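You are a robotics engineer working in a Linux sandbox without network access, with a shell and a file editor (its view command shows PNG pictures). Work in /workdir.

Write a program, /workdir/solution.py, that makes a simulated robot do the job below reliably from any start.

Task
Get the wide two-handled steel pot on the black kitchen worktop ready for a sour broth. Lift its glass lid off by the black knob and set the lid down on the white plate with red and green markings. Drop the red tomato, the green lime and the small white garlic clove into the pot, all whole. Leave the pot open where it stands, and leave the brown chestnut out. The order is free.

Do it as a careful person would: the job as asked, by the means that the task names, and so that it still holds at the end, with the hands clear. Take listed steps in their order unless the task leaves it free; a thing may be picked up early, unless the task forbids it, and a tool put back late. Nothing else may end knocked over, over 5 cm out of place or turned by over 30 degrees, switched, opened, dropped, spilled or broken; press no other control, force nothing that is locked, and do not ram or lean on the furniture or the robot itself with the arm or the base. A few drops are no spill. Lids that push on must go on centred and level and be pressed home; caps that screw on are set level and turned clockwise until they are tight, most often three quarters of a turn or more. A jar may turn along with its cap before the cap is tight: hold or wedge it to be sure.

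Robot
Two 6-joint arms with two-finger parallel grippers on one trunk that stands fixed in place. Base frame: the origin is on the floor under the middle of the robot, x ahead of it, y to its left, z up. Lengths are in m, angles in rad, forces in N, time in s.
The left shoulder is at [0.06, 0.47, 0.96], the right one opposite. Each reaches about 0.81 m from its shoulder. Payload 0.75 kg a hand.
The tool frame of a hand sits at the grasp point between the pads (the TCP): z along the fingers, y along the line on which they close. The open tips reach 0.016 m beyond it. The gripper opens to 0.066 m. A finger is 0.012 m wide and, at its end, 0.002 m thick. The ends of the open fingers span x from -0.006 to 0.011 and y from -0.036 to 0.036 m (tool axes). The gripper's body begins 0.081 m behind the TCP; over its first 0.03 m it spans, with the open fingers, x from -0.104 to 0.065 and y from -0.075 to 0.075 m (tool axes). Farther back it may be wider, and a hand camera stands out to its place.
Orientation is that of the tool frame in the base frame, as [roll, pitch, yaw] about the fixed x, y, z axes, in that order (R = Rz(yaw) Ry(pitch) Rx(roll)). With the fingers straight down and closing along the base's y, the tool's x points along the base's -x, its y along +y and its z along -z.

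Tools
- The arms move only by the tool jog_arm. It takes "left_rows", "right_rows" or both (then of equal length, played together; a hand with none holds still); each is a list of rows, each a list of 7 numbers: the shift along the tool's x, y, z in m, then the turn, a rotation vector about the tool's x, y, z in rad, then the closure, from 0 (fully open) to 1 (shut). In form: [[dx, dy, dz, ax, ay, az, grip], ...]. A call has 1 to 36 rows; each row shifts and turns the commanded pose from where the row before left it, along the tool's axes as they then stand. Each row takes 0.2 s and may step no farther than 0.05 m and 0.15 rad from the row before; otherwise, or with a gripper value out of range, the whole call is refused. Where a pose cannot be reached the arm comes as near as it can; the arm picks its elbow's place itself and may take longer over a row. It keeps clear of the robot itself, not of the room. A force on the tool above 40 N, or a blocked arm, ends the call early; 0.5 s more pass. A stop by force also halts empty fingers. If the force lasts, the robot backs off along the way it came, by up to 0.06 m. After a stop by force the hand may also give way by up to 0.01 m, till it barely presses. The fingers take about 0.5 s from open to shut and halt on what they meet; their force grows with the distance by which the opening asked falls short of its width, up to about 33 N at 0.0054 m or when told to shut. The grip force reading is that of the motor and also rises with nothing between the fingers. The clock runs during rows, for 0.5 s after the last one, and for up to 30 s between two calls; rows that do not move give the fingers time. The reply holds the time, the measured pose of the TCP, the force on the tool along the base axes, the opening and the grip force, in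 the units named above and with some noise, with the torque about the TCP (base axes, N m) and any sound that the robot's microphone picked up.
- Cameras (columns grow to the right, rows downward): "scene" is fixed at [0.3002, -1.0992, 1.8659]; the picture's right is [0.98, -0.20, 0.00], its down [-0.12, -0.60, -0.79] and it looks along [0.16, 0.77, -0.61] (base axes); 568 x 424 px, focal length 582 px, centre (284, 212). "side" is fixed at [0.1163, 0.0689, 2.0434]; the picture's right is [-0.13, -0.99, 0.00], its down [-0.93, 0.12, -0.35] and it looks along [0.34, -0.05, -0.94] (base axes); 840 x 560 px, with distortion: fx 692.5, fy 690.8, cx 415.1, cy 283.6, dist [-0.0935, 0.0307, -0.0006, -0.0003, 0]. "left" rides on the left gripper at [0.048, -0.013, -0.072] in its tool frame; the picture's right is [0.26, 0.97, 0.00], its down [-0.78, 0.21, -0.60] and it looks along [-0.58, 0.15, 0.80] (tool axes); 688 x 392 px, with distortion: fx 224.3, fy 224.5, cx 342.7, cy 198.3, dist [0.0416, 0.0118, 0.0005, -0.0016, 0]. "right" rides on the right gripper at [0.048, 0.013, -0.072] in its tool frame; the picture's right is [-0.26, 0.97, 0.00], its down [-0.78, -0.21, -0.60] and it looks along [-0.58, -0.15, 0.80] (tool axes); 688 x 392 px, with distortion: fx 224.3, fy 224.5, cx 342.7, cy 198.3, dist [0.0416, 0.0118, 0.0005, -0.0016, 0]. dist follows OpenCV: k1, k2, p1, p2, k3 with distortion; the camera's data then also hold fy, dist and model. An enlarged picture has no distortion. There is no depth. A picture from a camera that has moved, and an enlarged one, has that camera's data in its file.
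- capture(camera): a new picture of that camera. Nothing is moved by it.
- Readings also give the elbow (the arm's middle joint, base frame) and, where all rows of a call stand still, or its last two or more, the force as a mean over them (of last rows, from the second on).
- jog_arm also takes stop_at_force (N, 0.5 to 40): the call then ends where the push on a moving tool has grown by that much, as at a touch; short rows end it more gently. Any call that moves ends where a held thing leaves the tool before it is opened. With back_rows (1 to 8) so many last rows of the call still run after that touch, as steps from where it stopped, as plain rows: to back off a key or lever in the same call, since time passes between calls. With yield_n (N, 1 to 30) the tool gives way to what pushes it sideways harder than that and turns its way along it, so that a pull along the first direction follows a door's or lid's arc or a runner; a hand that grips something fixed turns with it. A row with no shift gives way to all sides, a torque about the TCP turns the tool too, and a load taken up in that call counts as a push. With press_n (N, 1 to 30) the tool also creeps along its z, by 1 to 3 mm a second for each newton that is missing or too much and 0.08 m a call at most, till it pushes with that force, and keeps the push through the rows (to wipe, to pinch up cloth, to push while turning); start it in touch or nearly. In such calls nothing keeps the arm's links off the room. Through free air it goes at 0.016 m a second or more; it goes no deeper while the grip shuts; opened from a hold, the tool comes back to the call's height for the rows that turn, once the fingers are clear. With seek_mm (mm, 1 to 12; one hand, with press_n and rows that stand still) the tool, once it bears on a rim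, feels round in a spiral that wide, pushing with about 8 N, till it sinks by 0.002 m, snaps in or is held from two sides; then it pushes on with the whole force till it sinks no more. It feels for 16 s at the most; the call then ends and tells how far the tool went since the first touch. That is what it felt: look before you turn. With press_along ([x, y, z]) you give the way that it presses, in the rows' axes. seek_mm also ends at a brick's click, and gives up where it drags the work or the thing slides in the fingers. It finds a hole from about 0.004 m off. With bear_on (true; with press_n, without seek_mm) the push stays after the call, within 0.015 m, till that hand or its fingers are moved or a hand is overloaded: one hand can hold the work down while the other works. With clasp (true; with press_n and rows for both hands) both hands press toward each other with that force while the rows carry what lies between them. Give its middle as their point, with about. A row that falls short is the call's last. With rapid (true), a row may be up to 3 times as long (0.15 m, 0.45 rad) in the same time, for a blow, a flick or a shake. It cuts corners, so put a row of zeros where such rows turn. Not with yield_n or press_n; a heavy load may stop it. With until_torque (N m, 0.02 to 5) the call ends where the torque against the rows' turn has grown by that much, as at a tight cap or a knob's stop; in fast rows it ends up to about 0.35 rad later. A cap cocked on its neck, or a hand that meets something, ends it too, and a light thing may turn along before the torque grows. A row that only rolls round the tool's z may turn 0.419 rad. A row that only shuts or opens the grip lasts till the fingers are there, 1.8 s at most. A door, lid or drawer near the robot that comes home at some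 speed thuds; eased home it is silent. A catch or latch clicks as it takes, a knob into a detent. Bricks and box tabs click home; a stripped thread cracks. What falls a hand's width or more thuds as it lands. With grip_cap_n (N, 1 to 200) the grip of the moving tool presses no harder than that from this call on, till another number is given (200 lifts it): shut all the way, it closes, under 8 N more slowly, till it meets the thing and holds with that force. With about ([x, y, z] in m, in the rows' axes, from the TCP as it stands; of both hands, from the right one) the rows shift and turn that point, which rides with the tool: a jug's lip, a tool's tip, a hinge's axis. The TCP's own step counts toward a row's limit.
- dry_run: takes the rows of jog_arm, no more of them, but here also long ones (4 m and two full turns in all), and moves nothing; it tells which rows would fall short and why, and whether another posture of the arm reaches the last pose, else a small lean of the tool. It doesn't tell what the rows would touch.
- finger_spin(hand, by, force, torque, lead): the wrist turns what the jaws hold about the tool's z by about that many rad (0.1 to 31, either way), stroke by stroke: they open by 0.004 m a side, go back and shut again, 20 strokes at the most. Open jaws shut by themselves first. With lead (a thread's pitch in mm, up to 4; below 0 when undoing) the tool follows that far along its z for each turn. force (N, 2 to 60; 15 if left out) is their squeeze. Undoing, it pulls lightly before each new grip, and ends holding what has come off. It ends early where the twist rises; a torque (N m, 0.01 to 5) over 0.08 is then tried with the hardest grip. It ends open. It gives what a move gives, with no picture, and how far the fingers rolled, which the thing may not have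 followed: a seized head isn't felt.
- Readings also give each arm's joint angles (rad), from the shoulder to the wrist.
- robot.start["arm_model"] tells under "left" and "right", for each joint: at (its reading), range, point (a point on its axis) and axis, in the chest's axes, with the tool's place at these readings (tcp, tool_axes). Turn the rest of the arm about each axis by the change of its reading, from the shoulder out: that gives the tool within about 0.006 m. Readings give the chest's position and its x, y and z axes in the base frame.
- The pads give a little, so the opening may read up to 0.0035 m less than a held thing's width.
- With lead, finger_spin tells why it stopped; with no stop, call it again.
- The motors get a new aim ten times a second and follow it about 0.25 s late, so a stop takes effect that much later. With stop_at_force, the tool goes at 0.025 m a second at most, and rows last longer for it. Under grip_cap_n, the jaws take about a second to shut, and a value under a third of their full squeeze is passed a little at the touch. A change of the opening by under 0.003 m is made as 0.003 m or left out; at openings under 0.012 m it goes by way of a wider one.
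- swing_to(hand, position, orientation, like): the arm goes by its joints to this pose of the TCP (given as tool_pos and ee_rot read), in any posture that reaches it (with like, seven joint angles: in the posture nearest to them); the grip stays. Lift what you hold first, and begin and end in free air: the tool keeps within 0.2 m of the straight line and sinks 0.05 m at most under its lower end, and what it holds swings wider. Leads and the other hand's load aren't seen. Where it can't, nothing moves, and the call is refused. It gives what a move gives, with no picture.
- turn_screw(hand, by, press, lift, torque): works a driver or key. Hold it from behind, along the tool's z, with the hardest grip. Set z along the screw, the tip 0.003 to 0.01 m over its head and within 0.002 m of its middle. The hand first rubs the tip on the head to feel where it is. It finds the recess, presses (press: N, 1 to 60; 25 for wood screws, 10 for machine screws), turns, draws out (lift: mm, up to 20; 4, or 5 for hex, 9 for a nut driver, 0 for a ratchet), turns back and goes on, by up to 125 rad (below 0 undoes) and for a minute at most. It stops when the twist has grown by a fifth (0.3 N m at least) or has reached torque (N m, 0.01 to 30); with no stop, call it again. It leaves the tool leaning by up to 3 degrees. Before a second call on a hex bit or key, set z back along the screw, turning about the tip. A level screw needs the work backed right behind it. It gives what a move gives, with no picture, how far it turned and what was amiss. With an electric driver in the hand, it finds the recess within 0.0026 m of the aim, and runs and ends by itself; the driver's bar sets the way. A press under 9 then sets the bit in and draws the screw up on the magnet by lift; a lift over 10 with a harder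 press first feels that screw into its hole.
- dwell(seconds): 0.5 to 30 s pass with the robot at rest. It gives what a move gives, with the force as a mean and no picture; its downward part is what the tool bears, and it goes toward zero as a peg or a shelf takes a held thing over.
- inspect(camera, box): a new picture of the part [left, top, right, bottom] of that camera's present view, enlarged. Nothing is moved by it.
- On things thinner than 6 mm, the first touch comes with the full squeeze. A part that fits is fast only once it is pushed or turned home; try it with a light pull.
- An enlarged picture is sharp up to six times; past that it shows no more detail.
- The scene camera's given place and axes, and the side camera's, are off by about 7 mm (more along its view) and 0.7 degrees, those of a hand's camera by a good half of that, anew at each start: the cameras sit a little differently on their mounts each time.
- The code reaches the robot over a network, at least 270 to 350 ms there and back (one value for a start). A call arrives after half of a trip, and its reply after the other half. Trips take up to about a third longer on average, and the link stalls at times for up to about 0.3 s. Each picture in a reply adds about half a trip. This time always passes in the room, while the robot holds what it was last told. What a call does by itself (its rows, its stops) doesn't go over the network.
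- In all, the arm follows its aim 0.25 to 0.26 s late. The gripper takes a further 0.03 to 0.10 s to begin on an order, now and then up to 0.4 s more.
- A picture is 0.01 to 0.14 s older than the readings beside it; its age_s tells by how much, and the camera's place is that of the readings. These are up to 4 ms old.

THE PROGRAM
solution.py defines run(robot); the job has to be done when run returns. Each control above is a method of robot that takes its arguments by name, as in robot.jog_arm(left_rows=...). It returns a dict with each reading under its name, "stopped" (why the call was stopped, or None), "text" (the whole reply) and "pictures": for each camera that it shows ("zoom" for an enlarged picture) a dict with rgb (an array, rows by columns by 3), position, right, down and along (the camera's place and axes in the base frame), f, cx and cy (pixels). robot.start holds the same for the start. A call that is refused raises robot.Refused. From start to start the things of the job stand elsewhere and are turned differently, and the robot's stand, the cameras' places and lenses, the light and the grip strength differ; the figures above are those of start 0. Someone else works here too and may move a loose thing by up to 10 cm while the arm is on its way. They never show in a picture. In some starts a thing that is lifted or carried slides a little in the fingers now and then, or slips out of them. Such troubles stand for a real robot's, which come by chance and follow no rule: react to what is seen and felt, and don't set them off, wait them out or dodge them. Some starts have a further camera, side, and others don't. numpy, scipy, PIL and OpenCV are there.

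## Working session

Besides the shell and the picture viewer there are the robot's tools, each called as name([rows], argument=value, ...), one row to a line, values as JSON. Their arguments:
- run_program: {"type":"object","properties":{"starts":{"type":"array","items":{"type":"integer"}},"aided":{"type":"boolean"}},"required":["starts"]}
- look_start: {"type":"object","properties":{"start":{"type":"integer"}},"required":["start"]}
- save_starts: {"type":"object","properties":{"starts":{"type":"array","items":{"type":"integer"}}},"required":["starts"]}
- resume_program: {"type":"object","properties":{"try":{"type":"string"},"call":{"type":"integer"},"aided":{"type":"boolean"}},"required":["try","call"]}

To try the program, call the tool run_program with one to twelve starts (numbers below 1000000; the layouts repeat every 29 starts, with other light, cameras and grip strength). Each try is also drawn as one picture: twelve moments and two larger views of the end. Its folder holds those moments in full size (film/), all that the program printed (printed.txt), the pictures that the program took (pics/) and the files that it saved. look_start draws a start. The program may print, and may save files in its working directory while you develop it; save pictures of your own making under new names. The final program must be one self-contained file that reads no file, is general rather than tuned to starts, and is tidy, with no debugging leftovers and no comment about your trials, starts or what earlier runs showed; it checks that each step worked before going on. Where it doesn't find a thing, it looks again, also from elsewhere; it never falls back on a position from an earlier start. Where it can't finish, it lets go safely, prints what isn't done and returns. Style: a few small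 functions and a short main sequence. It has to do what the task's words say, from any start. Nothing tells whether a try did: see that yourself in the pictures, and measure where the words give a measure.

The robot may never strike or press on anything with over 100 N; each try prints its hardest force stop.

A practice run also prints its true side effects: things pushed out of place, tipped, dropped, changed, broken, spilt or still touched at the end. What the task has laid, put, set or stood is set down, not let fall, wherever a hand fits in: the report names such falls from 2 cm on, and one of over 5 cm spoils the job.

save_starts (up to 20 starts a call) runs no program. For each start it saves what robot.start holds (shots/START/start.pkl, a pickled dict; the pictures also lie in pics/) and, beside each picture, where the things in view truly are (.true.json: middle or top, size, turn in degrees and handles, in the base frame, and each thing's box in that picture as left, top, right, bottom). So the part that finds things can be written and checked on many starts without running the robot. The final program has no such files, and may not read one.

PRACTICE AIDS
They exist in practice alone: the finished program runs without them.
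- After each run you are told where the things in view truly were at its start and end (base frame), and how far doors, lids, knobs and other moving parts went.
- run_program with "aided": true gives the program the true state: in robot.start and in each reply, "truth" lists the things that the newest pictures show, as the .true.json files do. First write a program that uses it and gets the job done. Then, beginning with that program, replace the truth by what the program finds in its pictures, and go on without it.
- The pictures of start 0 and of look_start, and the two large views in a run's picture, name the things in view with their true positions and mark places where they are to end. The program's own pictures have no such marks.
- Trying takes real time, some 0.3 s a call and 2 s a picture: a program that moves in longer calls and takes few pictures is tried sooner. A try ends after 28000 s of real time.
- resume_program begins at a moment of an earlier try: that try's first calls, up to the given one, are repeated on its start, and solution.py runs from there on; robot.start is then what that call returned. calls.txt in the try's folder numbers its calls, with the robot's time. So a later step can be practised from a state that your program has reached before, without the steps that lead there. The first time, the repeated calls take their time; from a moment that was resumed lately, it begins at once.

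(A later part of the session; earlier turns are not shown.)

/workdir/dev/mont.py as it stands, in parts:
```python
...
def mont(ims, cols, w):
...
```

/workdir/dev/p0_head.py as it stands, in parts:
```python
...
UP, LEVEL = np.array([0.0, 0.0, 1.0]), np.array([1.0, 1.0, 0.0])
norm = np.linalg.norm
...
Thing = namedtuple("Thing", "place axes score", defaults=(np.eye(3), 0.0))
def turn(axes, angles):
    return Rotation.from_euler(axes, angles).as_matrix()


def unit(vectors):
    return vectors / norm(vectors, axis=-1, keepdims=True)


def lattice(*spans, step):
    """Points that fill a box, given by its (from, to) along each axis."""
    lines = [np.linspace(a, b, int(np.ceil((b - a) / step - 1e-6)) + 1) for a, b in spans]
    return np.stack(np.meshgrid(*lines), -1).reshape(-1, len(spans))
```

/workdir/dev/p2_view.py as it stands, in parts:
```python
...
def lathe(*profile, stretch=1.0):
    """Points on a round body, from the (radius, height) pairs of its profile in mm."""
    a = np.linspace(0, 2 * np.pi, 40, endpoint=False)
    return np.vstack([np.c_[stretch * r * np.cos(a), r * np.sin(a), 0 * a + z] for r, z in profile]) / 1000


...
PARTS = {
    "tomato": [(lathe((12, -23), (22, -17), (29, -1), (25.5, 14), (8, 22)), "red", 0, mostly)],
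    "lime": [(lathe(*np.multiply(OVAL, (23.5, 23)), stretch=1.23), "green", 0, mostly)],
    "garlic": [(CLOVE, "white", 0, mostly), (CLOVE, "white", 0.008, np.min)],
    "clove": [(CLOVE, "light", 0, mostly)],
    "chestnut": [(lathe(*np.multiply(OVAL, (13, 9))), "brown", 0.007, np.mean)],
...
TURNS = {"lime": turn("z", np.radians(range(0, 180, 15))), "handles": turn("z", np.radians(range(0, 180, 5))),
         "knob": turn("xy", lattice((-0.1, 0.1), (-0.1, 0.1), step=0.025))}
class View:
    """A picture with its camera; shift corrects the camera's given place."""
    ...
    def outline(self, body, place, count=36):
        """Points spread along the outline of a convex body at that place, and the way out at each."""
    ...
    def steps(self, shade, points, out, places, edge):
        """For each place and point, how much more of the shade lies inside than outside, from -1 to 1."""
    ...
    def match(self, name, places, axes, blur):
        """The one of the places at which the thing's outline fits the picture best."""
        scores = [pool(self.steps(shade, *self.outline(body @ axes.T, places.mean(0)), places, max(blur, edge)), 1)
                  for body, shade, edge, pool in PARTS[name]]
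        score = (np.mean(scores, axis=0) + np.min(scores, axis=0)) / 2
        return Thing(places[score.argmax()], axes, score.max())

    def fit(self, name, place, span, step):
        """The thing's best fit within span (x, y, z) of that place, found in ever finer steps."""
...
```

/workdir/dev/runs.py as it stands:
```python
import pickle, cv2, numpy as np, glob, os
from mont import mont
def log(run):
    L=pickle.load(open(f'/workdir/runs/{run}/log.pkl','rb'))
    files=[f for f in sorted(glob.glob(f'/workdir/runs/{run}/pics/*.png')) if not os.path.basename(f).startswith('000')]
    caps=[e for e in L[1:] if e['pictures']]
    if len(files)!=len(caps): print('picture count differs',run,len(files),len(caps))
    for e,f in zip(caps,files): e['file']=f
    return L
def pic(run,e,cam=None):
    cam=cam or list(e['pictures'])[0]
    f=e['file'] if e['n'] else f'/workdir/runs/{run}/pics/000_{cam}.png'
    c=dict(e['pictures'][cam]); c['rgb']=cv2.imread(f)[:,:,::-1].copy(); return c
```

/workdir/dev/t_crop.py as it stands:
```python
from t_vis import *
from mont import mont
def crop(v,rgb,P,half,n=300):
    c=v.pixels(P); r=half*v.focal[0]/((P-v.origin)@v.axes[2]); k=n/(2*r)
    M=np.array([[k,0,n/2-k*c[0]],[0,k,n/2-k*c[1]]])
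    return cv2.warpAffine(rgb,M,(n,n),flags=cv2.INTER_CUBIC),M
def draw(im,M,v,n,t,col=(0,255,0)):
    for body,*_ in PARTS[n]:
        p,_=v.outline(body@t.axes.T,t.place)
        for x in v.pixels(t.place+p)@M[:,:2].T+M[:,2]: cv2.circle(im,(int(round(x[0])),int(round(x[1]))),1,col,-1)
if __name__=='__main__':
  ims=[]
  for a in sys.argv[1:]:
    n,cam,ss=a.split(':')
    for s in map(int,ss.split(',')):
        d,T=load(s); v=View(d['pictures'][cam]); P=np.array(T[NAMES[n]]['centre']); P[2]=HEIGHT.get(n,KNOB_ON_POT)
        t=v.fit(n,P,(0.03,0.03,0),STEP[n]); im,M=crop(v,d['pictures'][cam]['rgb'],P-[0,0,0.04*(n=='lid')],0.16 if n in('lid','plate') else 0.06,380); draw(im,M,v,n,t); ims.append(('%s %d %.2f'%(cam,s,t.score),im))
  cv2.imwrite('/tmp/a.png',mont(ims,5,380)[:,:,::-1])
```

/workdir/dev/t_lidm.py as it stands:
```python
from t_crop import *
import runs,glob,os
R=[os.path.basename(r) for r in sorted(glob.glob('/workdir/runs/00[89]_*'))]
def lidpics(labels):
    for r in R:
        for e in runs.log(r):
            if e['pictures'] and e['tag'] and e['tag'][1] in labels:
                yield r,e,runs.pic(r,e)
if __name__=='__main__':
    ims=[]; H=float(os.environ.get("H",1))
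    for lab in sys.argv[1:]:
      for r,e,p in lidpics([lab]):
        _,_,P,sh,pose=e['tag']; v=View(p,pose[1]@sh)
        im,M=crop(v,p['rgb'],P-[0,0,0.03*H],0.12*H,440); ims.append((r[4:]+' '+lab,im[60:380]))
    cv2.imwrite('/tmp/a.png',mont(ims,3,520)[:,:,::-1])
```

View /tmp/a.png

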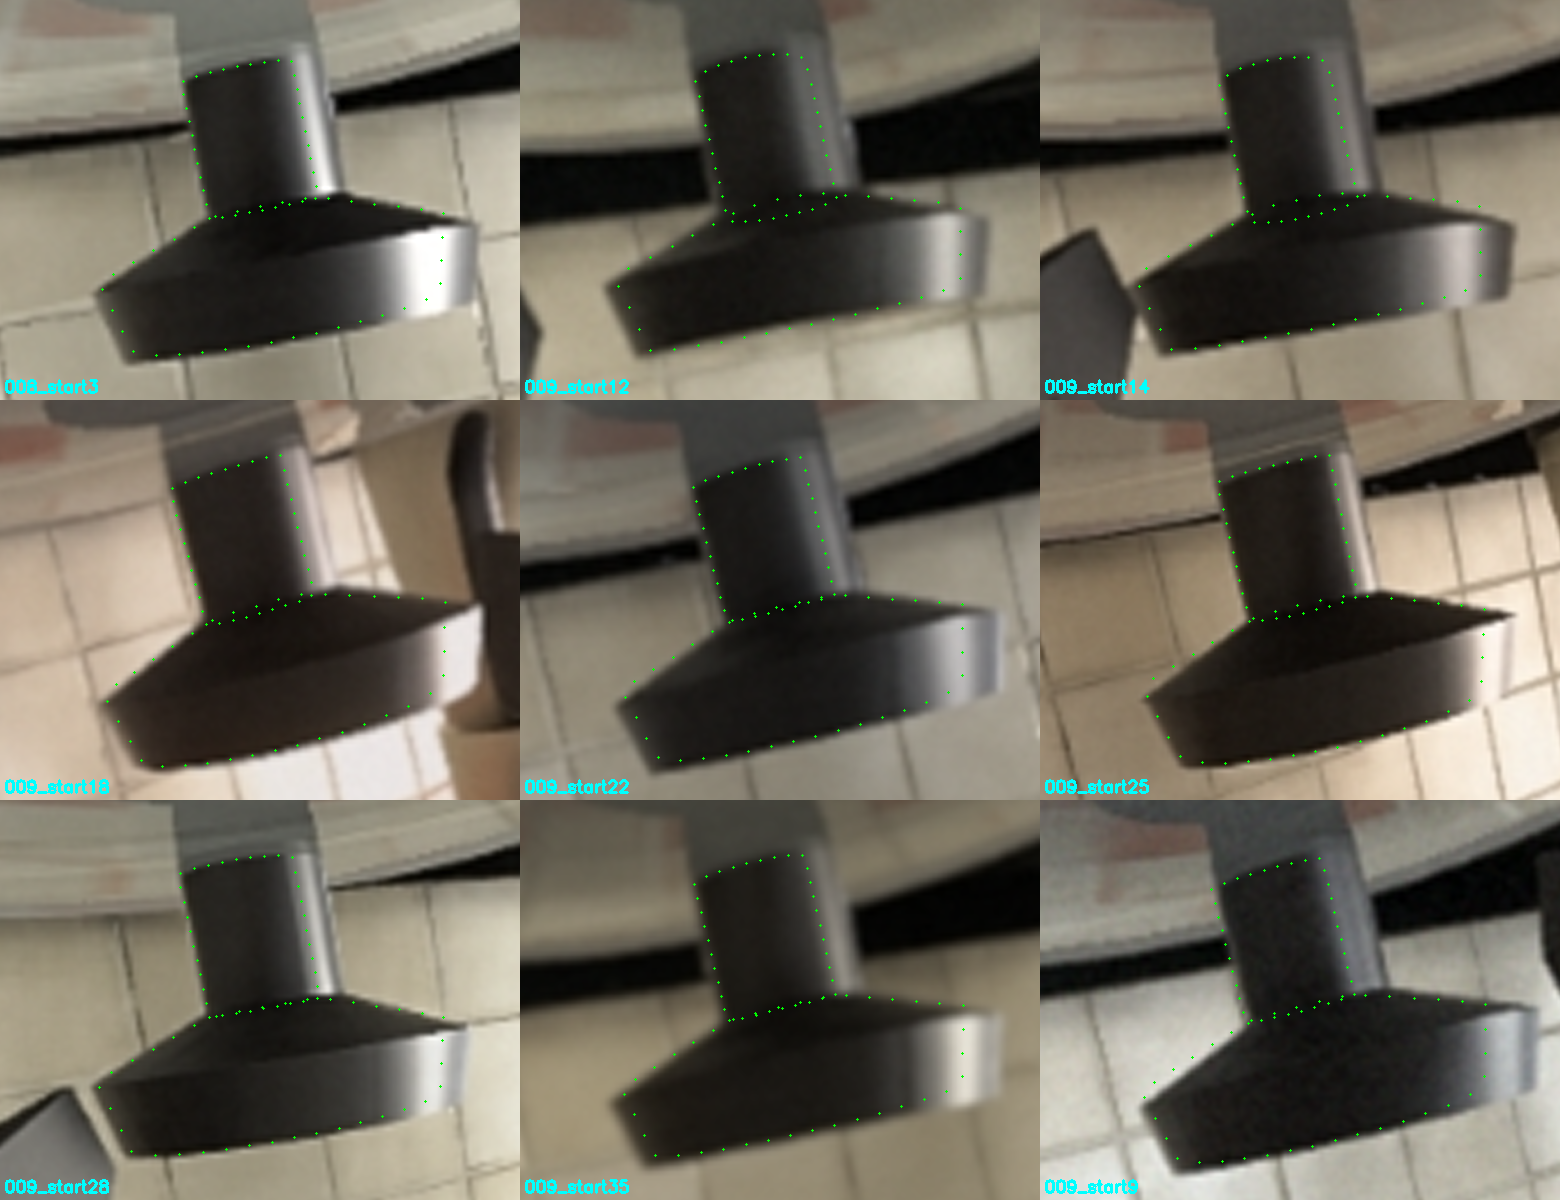

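```bash
cd /workdir/dev; export OMP_NUM_THREADS=1 OPENBLAS_NUM_THREADS=1; cat > t_k2.py <<'E'
from t_lidm import *
from scipy.optimize import minimize
def either(s,axis): return abs(s).mean(axis)
def model(q,pool=mostly):
    rs,r1,r2,z0,z1,z2,zf=q
    return [(lathe((rs,z0),(r1,z1),(r2,z2)),'dark',0,pool),(lathe((rs,zf),(rs,z0)),'dark',0,pool)]
def score(v,parts,P,ax,n=72):
    return np.mean([pool(v.steps(sh,*v.outline(b@ax.T,P,n),P[None],e),1)[0] for b,sh,e,pool in parts])
D=[]
for r,e,p in lidpics(['level 0.035']):
    _,_,P,sh,pose=e['tag']; v=View(p,pose[1]@sh); D.append((r,v,P,p['rgb'],pose))
ims=[];Q=[]
for r,v,P,rgb,pose in D:
    t=v.fit('knob',P,(0.016,0.016,0.016),0.004)
    rng=norm(P-v.origin); u=unit(t.place-v.origin); side=unit(np.cross(u,UP))
    P0=v.origin+u*rng-0.0015*side*np.sign(side@v.axes[0])*-1
    def un(x): return P0+side*x[0]/1000+UP*x[1]/1000, turn('xy',np.radians(x[2:4])), np.r_[x[4:8],-4,x[8:10]]
    def f(x):
        p,ax,q=un(x); return -score(v,model(q,either),p,ax)
    x=np.r_[0,0,np.degrees(Rotation.from_matrix(t.axes).as_rotvec()[:2]),7.7,22,19.4,-9,4,-24]
    for k in range(3): x=minimize(f,x,method='Nelder-Mead',options=dict(initial_simplex=np.vstack([x,x+np.eye(10)*0.5]),xatol=.02,fatol=1e-4)).x
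    print(r,'%.2f'%-f(x),x.round(1)); Q.append(x)
    p,ax,q=un(x); PARTS['k']=model(q)
    im,M=crop(v,rgb,p-[0,0,0.01],0.033,520); draw(im,M,v,'k',Thing(p,ax)); ims.append((r,im[60:460]))
print(np.median(Q,0).round(1))
cv2.imwrite('/tmp/a.png',mont(ims,3,520)[:,:,::-1])
E
python t_k2.py
```

```text
008_start3 0.51 [  0.6   1.2   1.3   3.2   7.   20.   18.6  -9.4   3.8 -24.2]
009_start12 0.40 [ -0.7   0.   -2.9   1.5   7.5  22.4  18.2  -8.7   4.3 -23. ]
009_start14 0.46 [  0.3   1.5   2.4   3.3   7.5  20.6  19.8  -9.8   3.5 -24.4]
009_start18 0.47 [ -0.1   1.7   0.1  -1.8   7.7  21.6  20.  -10.    3.6 -25. ]
009_start22 0.42 [ -0.1   1.9  -1.7   3.    7.6  20.6  19.5  -9.8   3.  -24.4]
009_start25 0.50 [  0.3   1.5   0.7  -0.    7.5  21.1  19.2  -9.8   4.  -24.9]
009_start28 0.47 [  0.5   1.5   1.9   5.9   7.5  20.6  19.4  -9.8   3.2 -24.2]
009_start35 0.42 [  0.4   2.8  -0.6   4.2   7.4  20.8  19.6 -10.7   2.  -25. ]
009_start9 0.47 [ -0.8   1.7  -2.9   0.4   8.   21.2  20.4  -9.1   3.3 -24.3]
[  0.3   1.5   0.1   3.    7.5  20.8  19.5  -9.8   3.5 -24.4]
```

View /tmp/a.png

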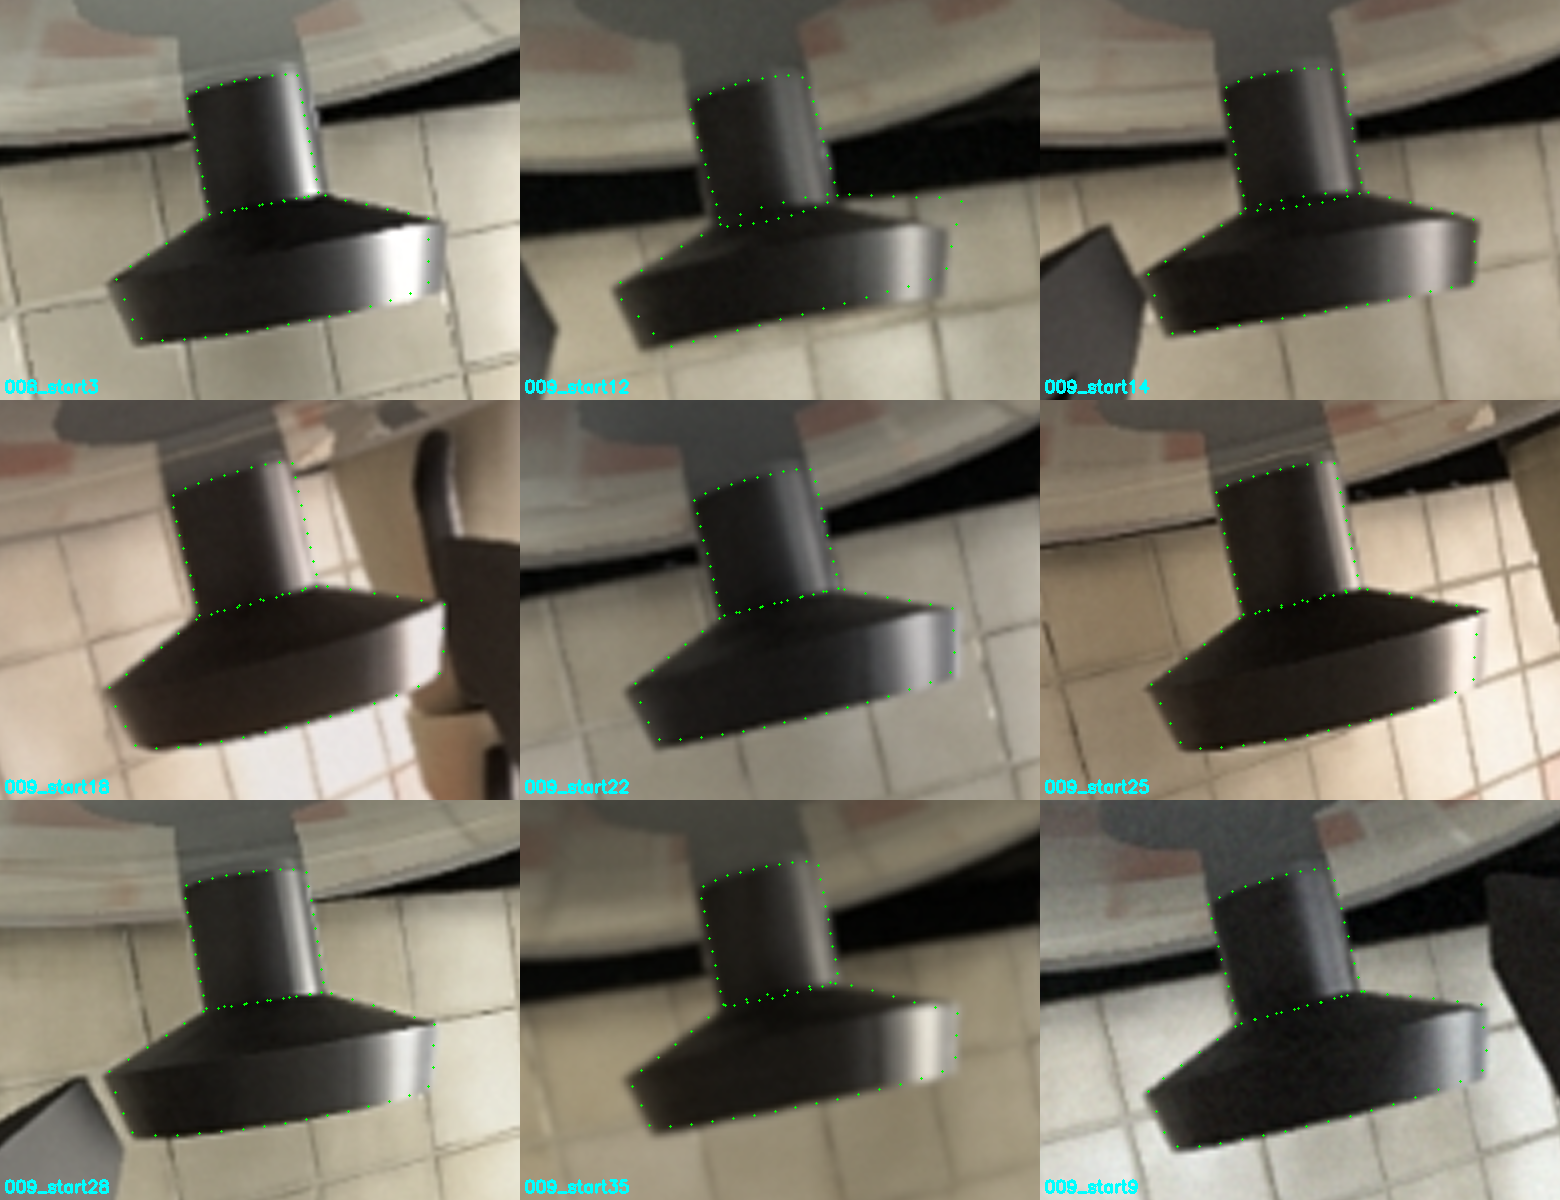

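```bash
cd /workdir/dev; export OMP_NUM_THREADS=1 OPENBLAS_NUM_THREADS=1; cat > t_k3.py <<'E'
from t_lidm import *
def either(s,axis): return abs(s).mean(axis)
var=sys.argv[1]
pool=dict(m=mostly,e=either)[var[0]]
PARTS['knob']=[(lathe((7.5,-9),(21,-3.3),(19.5,4.2)),'dark',0,pool),(lathe((7.5,-23.7),(7.5,-9)),'dark',0,pool)]
if var[1]=='n': del TURNS['knob']
else: TURNS['knob']=turn('xy',lattice((-0.05,0.05),(0,0.1),step=0.05))
rs=np.random.RandomState(0); ims=[]
for lab,span,step in [('axis 0.11',0.045,0.004),('level 0.120',0.045,0.004),('level 0.060',0.024,0.003),('axis 0.05',0.024,0.003),('level 0.035',0.014,0.002),('axis 0.03',0.014,0.002)]:
    E=[];t0=time.time()
    for r,e,p in lidpics([lab]):
        _,_,P,sh,pose=e['tag']; v=View(p,pose[1]@sh)
        g=P+rs.uniform(-1,1,3)*[1,1,0]*span*0.3*(span>0.02)
        t=v.fit('knob',g,(span,span,min(span,0.02)),step)
        u=unit((P-v.origin)*LEVEL); d=t.place-P
        E.append((t.score,1000*d@u,1000*d@np.cross(UP,u),1000*d[2]))
        if lab=='level 0.120': im,M=crop(v,p['rgb'],P-[0,0,0.01],0.07,520); draw(im,M,v,'knob',t); ims.append((r,im[100:420]))
    E=np.array(E); print(var,lab,'%.1fs'%((time.time()-t0)/9)); print('  score',E[:,0].round(2)); print('  range',E[:,1].round()); print('  side ',E[:,2].round());print('  up   ',E[:,3].round())
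cv2.imwrite('/tmp/a%s.png'%var,mont(ims,3,520)[:,:,::-1])
E
(python t_k3.py mn > /tmp/1; python t_k3.py ml >> /tmp/1) & (python t_k3.py en > /tmp/2; python t_k3.py el >> /tmp/2); wait; paste /tmp/1 /tmp/2 | expand -t 70
```

```text
mn axis 0.11 0.3s                                                     en axis 0.11 0.3s
  score [0.26 0.16 0.24 0.28 0.29 0.31 0.31 0.22 0.26]                  score [0.42 0.36 0.39 0.39 0.34 0.43 0.35 0.35 0.39]
  range [ 54. -50. -39.  27.  11.  22.  39. -44.  10.]                  range [-9. -6. -8. 23. 26. -7. -6. -5. -6.]
  side  [ -2. -10.  -8.  13.  30.   1. -18.   3.  39.]                  side  [  1.  -5. -10.  13.  18.   2. -13.   2.   7.]
  up    [-12.  25.  18.  -2.  18.   2. -24.  22.  22.]                  up    [11.  2.  3. -1. 15. 11. -4.  4. 13.]
mn level 0.120 0.3s                                                   en level 0.120 0.3s
  score [0.35 0.31 0.29 0.36 0.3  0.39 0.32 0.32 0.36]                  score [0.47 0.38 0.38 0.44 0.37 0.48 0.38 0.4  0.45]
  range [18. 30. 22. 10. 23. 16.  1. 16. -2.]                           range [10. 13. 18. -1. 17.  3. -6. -0.  0.]
  side  [ -4. -14. -22.  15.   0.  -0. -23.  -0.  12.]                  side  [ -3. -11. -20.  15.   2.   0. -20.   2.  12.]
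  up    [ 7. -6. -4.  5.  4. 11. -6. -0. 10.]                           up    [ 8. -4. -4.  4.  4. 11. -6.  1. 10.]
mn level 0.060 0.2s                                                   en level 0.060 0.2s
  score [0.29 0.29 0.29 0.31 0.26 0.37 0.28 0.28 0.33]                  score [0.41 0.36 0.39 0.39 0.36 0.44 0.34 0.38 0.41]
  range [ 9.  0.  3.  6. 22.  4.  6.  9.  2.]                           range [10. -7.  1.  1. 11.  2.  6.  6.  2.]
  side  [ -5.  -9. -16.  15.   0.   1. -19.   1.  11.]                  side  [ -3.  -8. -17.  16.   2.   1. -19.   3.  11.]
  up    [ 6. -2. -1.  4.  5.  9. -6.  0.  8.]                           up    [ 6. -1. -1.  4.  4.  9. -6.  0.  8.]
mn axis 0.05 0.2s                                                     en axis 0.05 0.2s
  score [0.24 0.21 0.21 0.27 0.23 0.29 0.25 0.26 0.25]                  score [0.36 0.34 0.35 0.39 0.29 0.38 0.33 0.34 0.31]
  range [18. 30. 18.  6. 21.  2. 14. 23. 21.]                           range [ 6. -4. -4. -1. 20. -6. 13.  0. 16.]
  side  [ -4. -11. -17.  13.  -2.   1. -19.   2.   9.]                  side  [ -3.  -7. -13.  14.   0.   2. -17.   3.  11.]
  up    [  0. -15.  -9.   3.  -4.   8. -10.  -9.   2.]                  up    [  4.   0.   1.   4.  -2.   9. -10.   1.   3.]
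mn level 0.035 0.2s                                                   en level 0.035 0.1s
  score [0.27 0.27 0.32 0.3  0.31 0.34 0.3  0.25 0.3 ]                  score [0.43 0.37 0.37 0.43 0.38 0.43 0.35 0.37 0.43]
  range [11.  1. -1.  2. -1.  0. -1.  6.  1.]                           range [-3.  2. -1. -3. -1.  1.  0. -1. -2.]
  side  [ -4.  -8. -15.  14.   2.   1. -16.   2.  11.]                  side  [ -2.  -8. -15.  14.   2.   2. -17.   4.  11.]
  up    [ 4. -2.  0.  3.  4.  8. -4.  0.  8.]                           up    [ 6. -2. -0.  3.  4.  8. -4.  1.  8.]
mn axis 0.03 0.2s                                                     en axis 0.03 0.1s
  score [0.27 0.22 0.23 0.3  0.22 0.31 0.27 0.25 0.27]                  score [0.41 0.35 0.33 0.42 0.37 0.43 0.36 0.35 0.37]
  range [  7. -13.  -3.  -4.  10.   1.   4.  13.   3.]                  range [ 6. -1. -3. -4.  4. -1.  2. 12.  1.]
  side  [ -4.  -6. -13.  13.  -3.   1. -18.   2.  10.]                  side  [ -1.  -7. -13.  13.   2.   2. -14.   2.  10.]
  up    [ 3.  1.  1.  4.  1.  7. -5. -3.  6.]                           up    [ 3. -1.  1.  3.  2.  7. -5. -3.  6.]
ml axis 0.11 0.5s                                                     el axis 0.11 0.5s
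  score [0.33 0.18 0.25 0.28 0.3  0.31 0.35 0.25 0.27]                  score [0.42 0.36 0.41 0.4  0.36 0.43 0.37 0.35 0.39]
  range [ 61. -53. -42.  25.  13.  22.  38. -49.  10.]                  range [-12.  -7.  -7.  25.  12.  -5.  -5.  -5.  -6.]
  side  [ -2. -11.  -8.  13.  31.   1. -19.   2.  38.]                  side  [  0.  -5. -11.  13.  16.   1. -14.   2.   7.]
  up    [-15.  25.  20.  -1.  16.   2. -23.  24.  23.]                  up    [12.  2.  2. -2. 19. 11. -4.  4. 13.]
ml level 0.120 0.6s                                                   el level 0.120 0.5s
  score [0.37 0.31 0.29 0.37 0.31 0.41 0.33 0.33 0.36]                  score [0.47 0.4  0.4  0.44 0.38 0.48 0.43 0.41 0.46]
  range [25. 30. 22. 17. 23. 17.  2. 25. -4.]                           range [18. 13.  1. -1. 19.  5. -2.  5. -4.]
  side  [ -5. -14. -22.  16.   1.  -1. -23.  -0.  12.]                  side  [ -3. -11. -19.  15.   2.   0. -22.   2.  12.]
  up    [ 6. -6. -4.  5.  4. 10. -7. -2. 10.]                           up    [ 6. -4. -2.  4.  4. 11. -7.  0. 10.]
ml level 0.060 0.4s                                                   el level 0.060 0.4s
  score [0.3  0.3  0.32 0.31 0.27 0.37 0.31 0.31 0.34]                  score [0.46 0.37 0.42 0.39 0.38 0.44 0.43 0.41 0.41]
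  range [12.  0.  2. 10. 25.  8.  9. 14.  3.]                           range [ 9. -9. -4.  1. 13.  2.  2.  6.  2.]
  side  [ -5.  -9. -18.  15.   1.   1. -20.   1.  12.]                  side  [ -3.  -8. -17.  16.   2.   1. -19.   3.  11.]
  up    [ 5. -2. -1.  4.  4.  8. -6. -2.  8.]                           up    [ 5. -1.  0.  4.  3.  9. -6.  0.  8.]
ml axis 0.05 0.4s                                                     el axis 0.05 0.4s
  score [0.26 0.24 0.22 0.28 0.23 0.3  0.28 0.27 0.25]                  score [0.41 0.34 0.38 0.4  0.33 0.38 0.4  0.34 0.36]
  range [18. 29. 19.  8. 21.  4. 11. 23. 21.]                           range [ 6. -2. -4.  1. 20. -6. 10.  0. 13.]
  side  [ -4. -10. -20.  13.  -2.   0. -19.   1.   9.]                  side  [ -1.  -8. -13.  14.   1.   2. -18.   3.  11.]
  up    [  0. -15.  -9.   2.  -4.   7.  -9.  -9.   2.]                  up    [ 4. -1.  1.  3. -3.  9. -9.  1.  4.]
ml level 0.035 0.4s                                                   el level 0.035 0.3s
  score [0.29 0.28 0.35 0.31 0.31 0.34 0.34 0.27 0.32]                  score [0.45 0.4  0.43 0.43 0.38 0.44 0.44 0.39 0.44]
  range [ 6.  2. -2.  3.  0.  2. -0. 10.  1.]                           range [-4.  1.  1. -3. -1.  1.  2.  2. -1.]
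  side  [ -4.  -8. -16.  14.   2.   1. -17.   2.  12.]                  side  [ -2.  -8. -17.  14.   2.   1. -17.   4.  12.]
  up    [ 4. -2.  0.  3.  4.  8. -4. -1.  7.]                           up    [ 5. -2. -1.  3.  4.  8. -5.  0.  7.]
ml axis 0.03 0.4s                                                     el axis 0.03 0.4s
  score [0.28 0.24 0.27 0.3  0.24 0.33 0.31 0.26 0.29]                  score [0.45 0.35 0.37 0.42 0.39 0.45 0.4  0.35 0.38]
  range [ 7. -4. -1. -2. 12.  4.  1. 14.  4.]                           range [ 6. -1. -4. -4.  1. -1.  2. 12. -2.]
  side  [ -4.  -7. -14.  13.  -1.   1. -16.   1.  10.]                  side  [ -2.  -8. -14.  13.   2.   2. -15.   2.  11.]
  up    [ 2.  0.  0.  3.  0.  6. -4. -4.  6.]                           up    [ 3. -1.  1.  3.  3.  7. -5. -3.  6.]
```

View /tmp/aml.png

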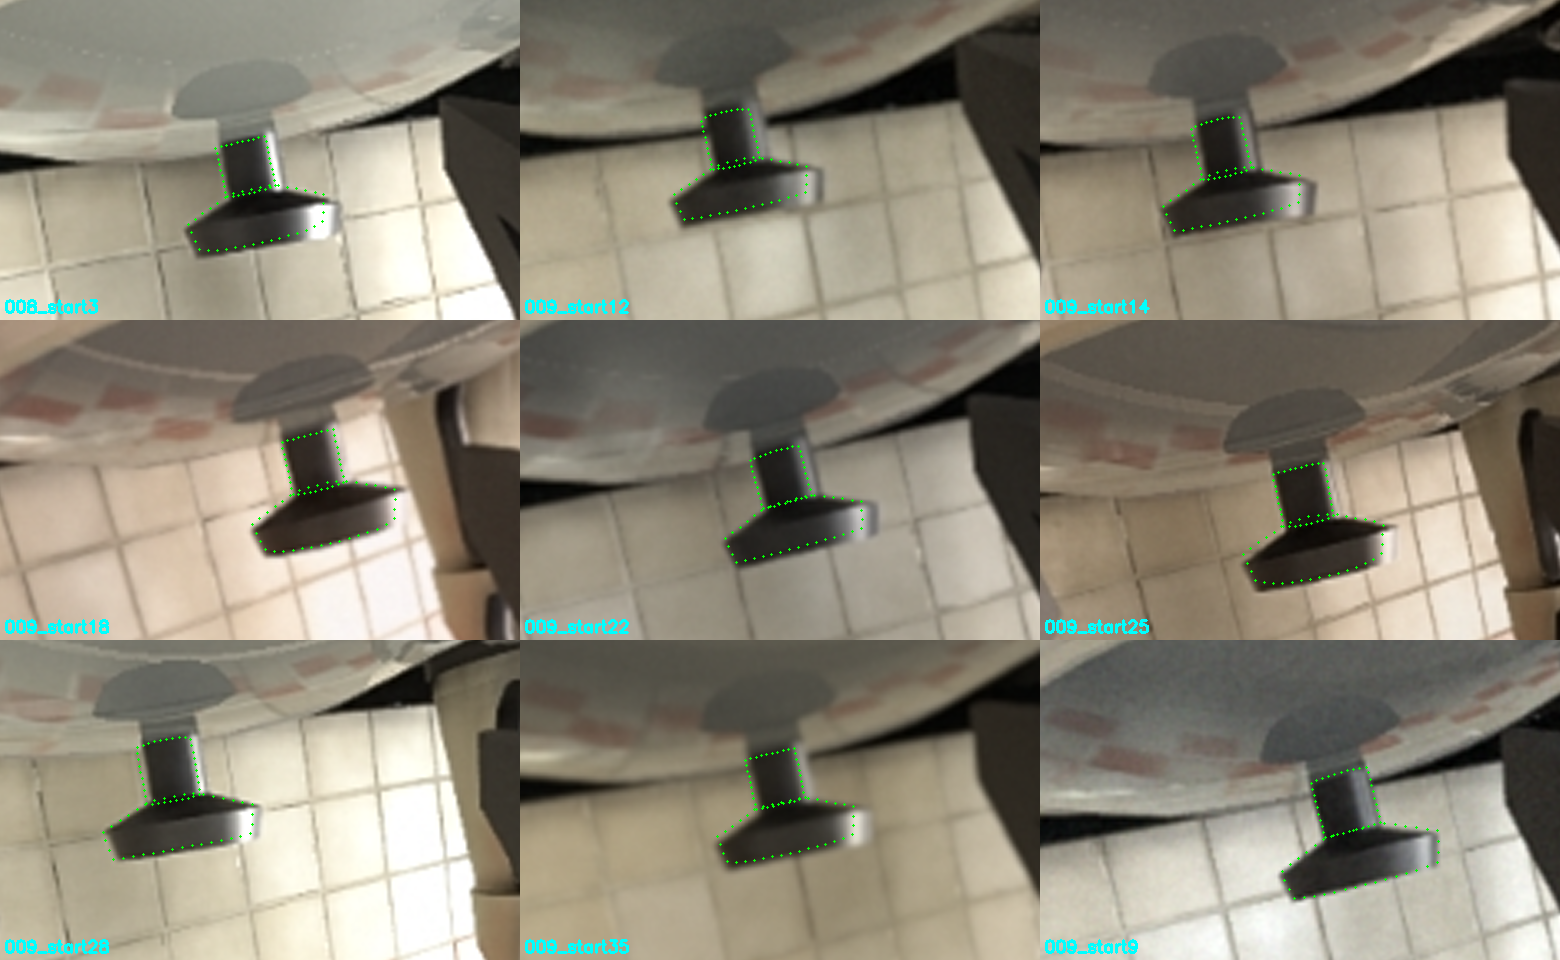

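```bash
cd /workdir/dev; export OMP_NUM_THREADS=1 OPENBLAS_NUM_THREADS=1; cat > t_k4.py <<'E'
from t_lidm import *
def either(s,axis): return abs(s).mean(axis)
def chiefly(s,axis): return np.maximum(s,-0.6*s).mean(axis)
def signed(s,axis): return s.mean(axis)
del TURNS['knob']
def fit(self,name,place,span,step,frame):
    span=np.array(span)
    while step>0.0003:
        places=place+lattice(*zip(-span,span),step=step)@frame
        thing=self.match(name,places,np.eye(3),0.8*step)
        place,span,step=thing.place,np.minimum(span,2*step),step/2
    return thing
DATA={lab:[(e['tag'],p) for r,e,p in lidpics([lab])] for lab in ('level 0.120','level 0.060','level 0.035')}
np.set_printoptions(linewidth=200,suppress=True)
for var in sys.argv[1:]:
  pool=dict(m=mostly,e=either,c=chiefly)[var[0]]; sh_={'d':'dark','l':'lin'}[var[1]]; g=dict(d=0,l=0.4)[var[1]]
  PARTS['knob']=[(lathe((7.5+g,-9-g/2),(21+g,-3.3-g/2),(19.5+g,4.2+g)),sh_,0,pool),(lathe((7.5+g,-23.7-g/2),(7.5+g,-9)),sh_,0,pool)]
  rs=np.random.RandomState(0)
  for lab,span,step in [('level 0.120',0.04,0.003),('level 0.060',0.018,0.002),('level 0.035',0.012,0.0015)]:
    E=[];t0=time.time()
    for (_,_,P,sh,pose),p in DATA[lab]:
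        v=View(p,pose[1]@sh); im=cv2.GaussianBlur(p['rgb'].astype(np.float32),(0,0),0.7).max(2); im=-im/(cv2.GaussianBlur(im,(0,0),8)+15); v.shades['lin']=(im,im)
        u=unit((P-v.origin)*LEVEL); sd=np.cross(UP,u)
        t=fit(v,'knob',P,(0.005,.03,.03),0.002,np.linalg.svd([P-v.origin])[2]*[[3],[1],[1]]); ray=unit(t.place-v.origin); P0=v.origin+ray*norm(P-v.origin)
        row=[]
        for k in range(3):
            gs=P0+rs.uniform(-1,1,3)*span*0.3+(k-1)*span*0.8*ray
            t=fit(v,'knob',gs,(span/2,span,span),step,np.linalg.svd([gs-v.origin])[2]*[[3],[1],[1]])
            d=t.place-P0; row.append((t.score,1000*d@ray,1000*norm(d-ray*(d@ray))))
        f=max(fit(v,'knob',gs,(span/2,span,span),step,np.linalg.svd([gs-v.origin])[2]*[[3],[1],[1]]).score for gs in [P0+sd*(span+0.035),P0-sd*(span+0.035)])
        row=np.array(row); E.append((row[:,0].min(),f,row[:,1].min(),row[:,1].max(),row[:,2].max()))
    E=np.array(E); print(var,lab,'%.1fs'%((time.time()-t0)/54),'score',E[:,0].round(2),'false',E[:,1].round(2)); print('      range min',E[:,2].round(),'max',E[:,3].round(),'lat',E[:,4].max().round())
E
python t_k4.py ed cd md > /tmp/1 & python t_k4.py el cl ml > /tmp/2; wait; cat /tmp/1 /tmp/2
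```

```text
ed level 0.120 0.5s score [0.47 0.39 0.39 0.44 0.4  0.48 0.41 0.4  0.45] false [0.39 0.3  0.38 0.38 0.32 0.4  0.34 0.29 0.34]
      range min [ 3. -0. -3. -2. -6.  4.  6. -2. -6.] max [ 5. 12.  3.  1. -4.  5.  9. -1. -5.] lat 1.0
ed level 0.060 0.2s score [0.47 0.38 0.39 0.41 0.4  0.44 0.37 0.39 0.42] false [0.28 0.24 0.26 0.23 0.27 0.27 0.25 0.24 0.25]
      range min [-1. -3.  0. -3. -5. -4. -2.  0. -3.] max [ 1. -2.  2. -1. -4. -1. -1.  1. -2.] lat 0.0
ed level 0.035 0.2s score [0.45 0.37 0.37 0.42 0.38 0.45 0.35 0.37 0.42] false [0.3  0.25 0.27 0.25 0.32 0.24 0.22 0.25 0.24]
      range min [ 1.  1. -1. -3. -1. -3. -1. -1. -3.] max [ 1.  2.  0. -2. -0. -1.  0.  0. -1.] lat 0.0
cd level 0.120 0.5s score [0.41 0.35 0.36 0.4  0.36 0.44 0.38 0.35 0.41] false [0.36 0.28 0.34 0.39 0.32 0.35 0.3  0.31 0.3 ]
      range min [ 4.  0. -2.  0. -5.  4.  7. -3. -7.] max [14. 13.  2.  3. 59.  6.  9. 15. -3.] lat 4.0
cd level 0.060 0.2s score [0.4  0.34 0.35 0.38 0.36 0.41 0.34 0.34 0.39] false [0.23 0.23 0.22 0.21 0.23 0.23 0.21 0.21 0.2 ]
      range min [-1. -2. -4. -3. -5.  2. -3. -0. -3.] max [ 1.  0. -3. -1. -4.  4. -1.  1. -2.] lat 0.0
cd level 0.035 0.1s score [0.38 0.32 0.35 0.38 0.35 0.4  0.33 0.33 0.38] false [0.24 0.23 0.27 0.23 0.26 0.23 0.18 0.21 0.23]
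      range min [-1.  1. -1. -3. -1. -5. -1. -0. -2.] max [ 0.  2.  1. -2. -0. -2. -1.  0. -1.] lat 0.0
md level 0.120 0.4s score [0.35 0.3  0.29 0.35 0.33 0.39 0.33 0.32 0.35] false [0.32 0.26 0.28 0.34 0.27 0.37 0.27 0.26 0.28]
      range min [15. 24. -2.  5. -5.  9.  7. 19. -5.] max [16. 58. 50. 13. 60. 10.  9. 23. -0.] lat 4.0
md level 0.060 0.1s score [0.3  0.25 0.31 0.32 0.32 0.37 0.29 0.28 0.35] false [0.2  0.2  0.19 0.18 0.23 0.22 0.14 0.18 0.14]
      range min [-4. -0. -6. -3. -5.  4. -6.  8. -3.] max [ 3. 45. -3. -1. -4.  4. -3.  9. -2.] lat 6.0
md level 0.035 0.1s score [0.32 0.27 0.32 0.31 0.31 0.34 0.3  0.26 0.33] false [0.2  0.19 0.24 0.17 0.2  0.2  0.15 0.19 0.19]
      range min [-4.  1. -1. -2. -1. -5. -3.  0. -2.] max [-2.  2. -0. -1. -0.  2. -1.  1. -1.] lat 2.0
el level 0.120 0.4s score [0.42 0.34 0.33 0.36 0.35 0.38 0.36 0.36 0.39] false [0.29 0.3  0.31 0.36 0.34 0.36 0.27 0.29 0.28]
      range min [  8.   3.  -0.  -4.  -2. -10.   1.   1.  -2.] max [ 9.  4. 16.  1. -0.  8.  3.  3.  1.] lat 2.0
el level 0.060 0.2s score [0.41 0.34 0.34 0.34 0.35 0.39 0.32 0.36 0.37] false [0.22 0.22 0.24 0.21 0.23 0.24 0.25 0.24 0.21]
      range min [ 2.  3.  5.  0. -1.  1.  0.  2.  0.] max [4. 6. 6. 1. 2. 3. 3. 3. 1.] lat 3.0
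el level 0.035 0.1s score [0.39 0.34 0.33 0.36 0.34 0.41 0.31 0.34 0.38] false [0.26 0.21 0.26 0.22 0.31 0.23 0.18 0.23 0.21]
      range min [ 3.  4.  1. -0.  2.  1.  3.  1.  0.] max [4. 6. 1. 1. 3. 2. 4. 2. 1.] lat 2.0
cl level 0.120 0.4s score [0.36 0.3  0.3  0.33 0.32 0.36 0.31 0.31 0.36] false [0.29 0.22 0.27 0.33 0.24 0.33 0.22 0.2  0.24]
      range min [ 6.  2. -0.  5. -2. 11.  1.  0. -2.] max [ 8. 13. 11.  7.  5. 12.  2.  1.  1.] lat 1.0
cl level 0.060 0.2s score [0.34 0.3  0.3  0.31 0.32 0.35 0.28 0.31 0.35] false [0.2  0.2  0.2  0.18 0.21 0.2  0.17 0.19 0.18]
      range min [ 3.  3. -3.  0. -1.  1. -1.  2.  0.] max [ 5.  4. -0.  1.  1.  2.  3.  3.  1.] lat 3.0
cl level 0.035 0.1s score [0.34 0.3  0.31 0.32 0.31 0.36 0.27 0.29 0.34] false [0.21 0.21 0.23 0.19 0.25 0.2  0.17 0.19 0.21]
      range min [-0.  4.  1. -0.  1.  1. -0.  2. -1.] max [0. 5. 2. 1. 2. 1. 2. 3. 1.] lat 3.0
ml level 0.120 0.5s score [0.28 0.25 0.26 0.3  0.28 0.33 0.25 0.27 0.27] false [0.26 0.2  0.23 0.29 0.24 0.31 0.2  0.21 0.22]
      range min [ 8.  2.  2. 17. 64. 14. -2. 24. -3.] max [ 9. 50. 63. 20. 70. 16. 22. 28. 58.] lat 4.0
ml level 0.060 0.2s score [0.26 0.21 0.26 0.26 0.27 0.29 0.22 0.25 0.31] false [0.18 0.19 0.17 0.16 0.21 0.18 0.15 0.17 0.13]
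      range min [-1.  3. -1.  0. -1.  7. -1. 25.  0.] max [ 3. 33.  1. 25.  1. 16. 22. 27.  1.] lat 5.0
ml level 0.035 0.1s score [0.29 0.23 0.28 0.26 0.27 0.27 0.25 0.23 0.29] false [0.19 0.18 0.2  0.17 0.19 0.15 0.15 0.17 0.16]
      range min [-1.  5.  2. -0.  1. -1.  0.  3.  0.] max [ 0.  7.  2. 16.  2. 12.  1. 22.  1.] lat 3.0
```

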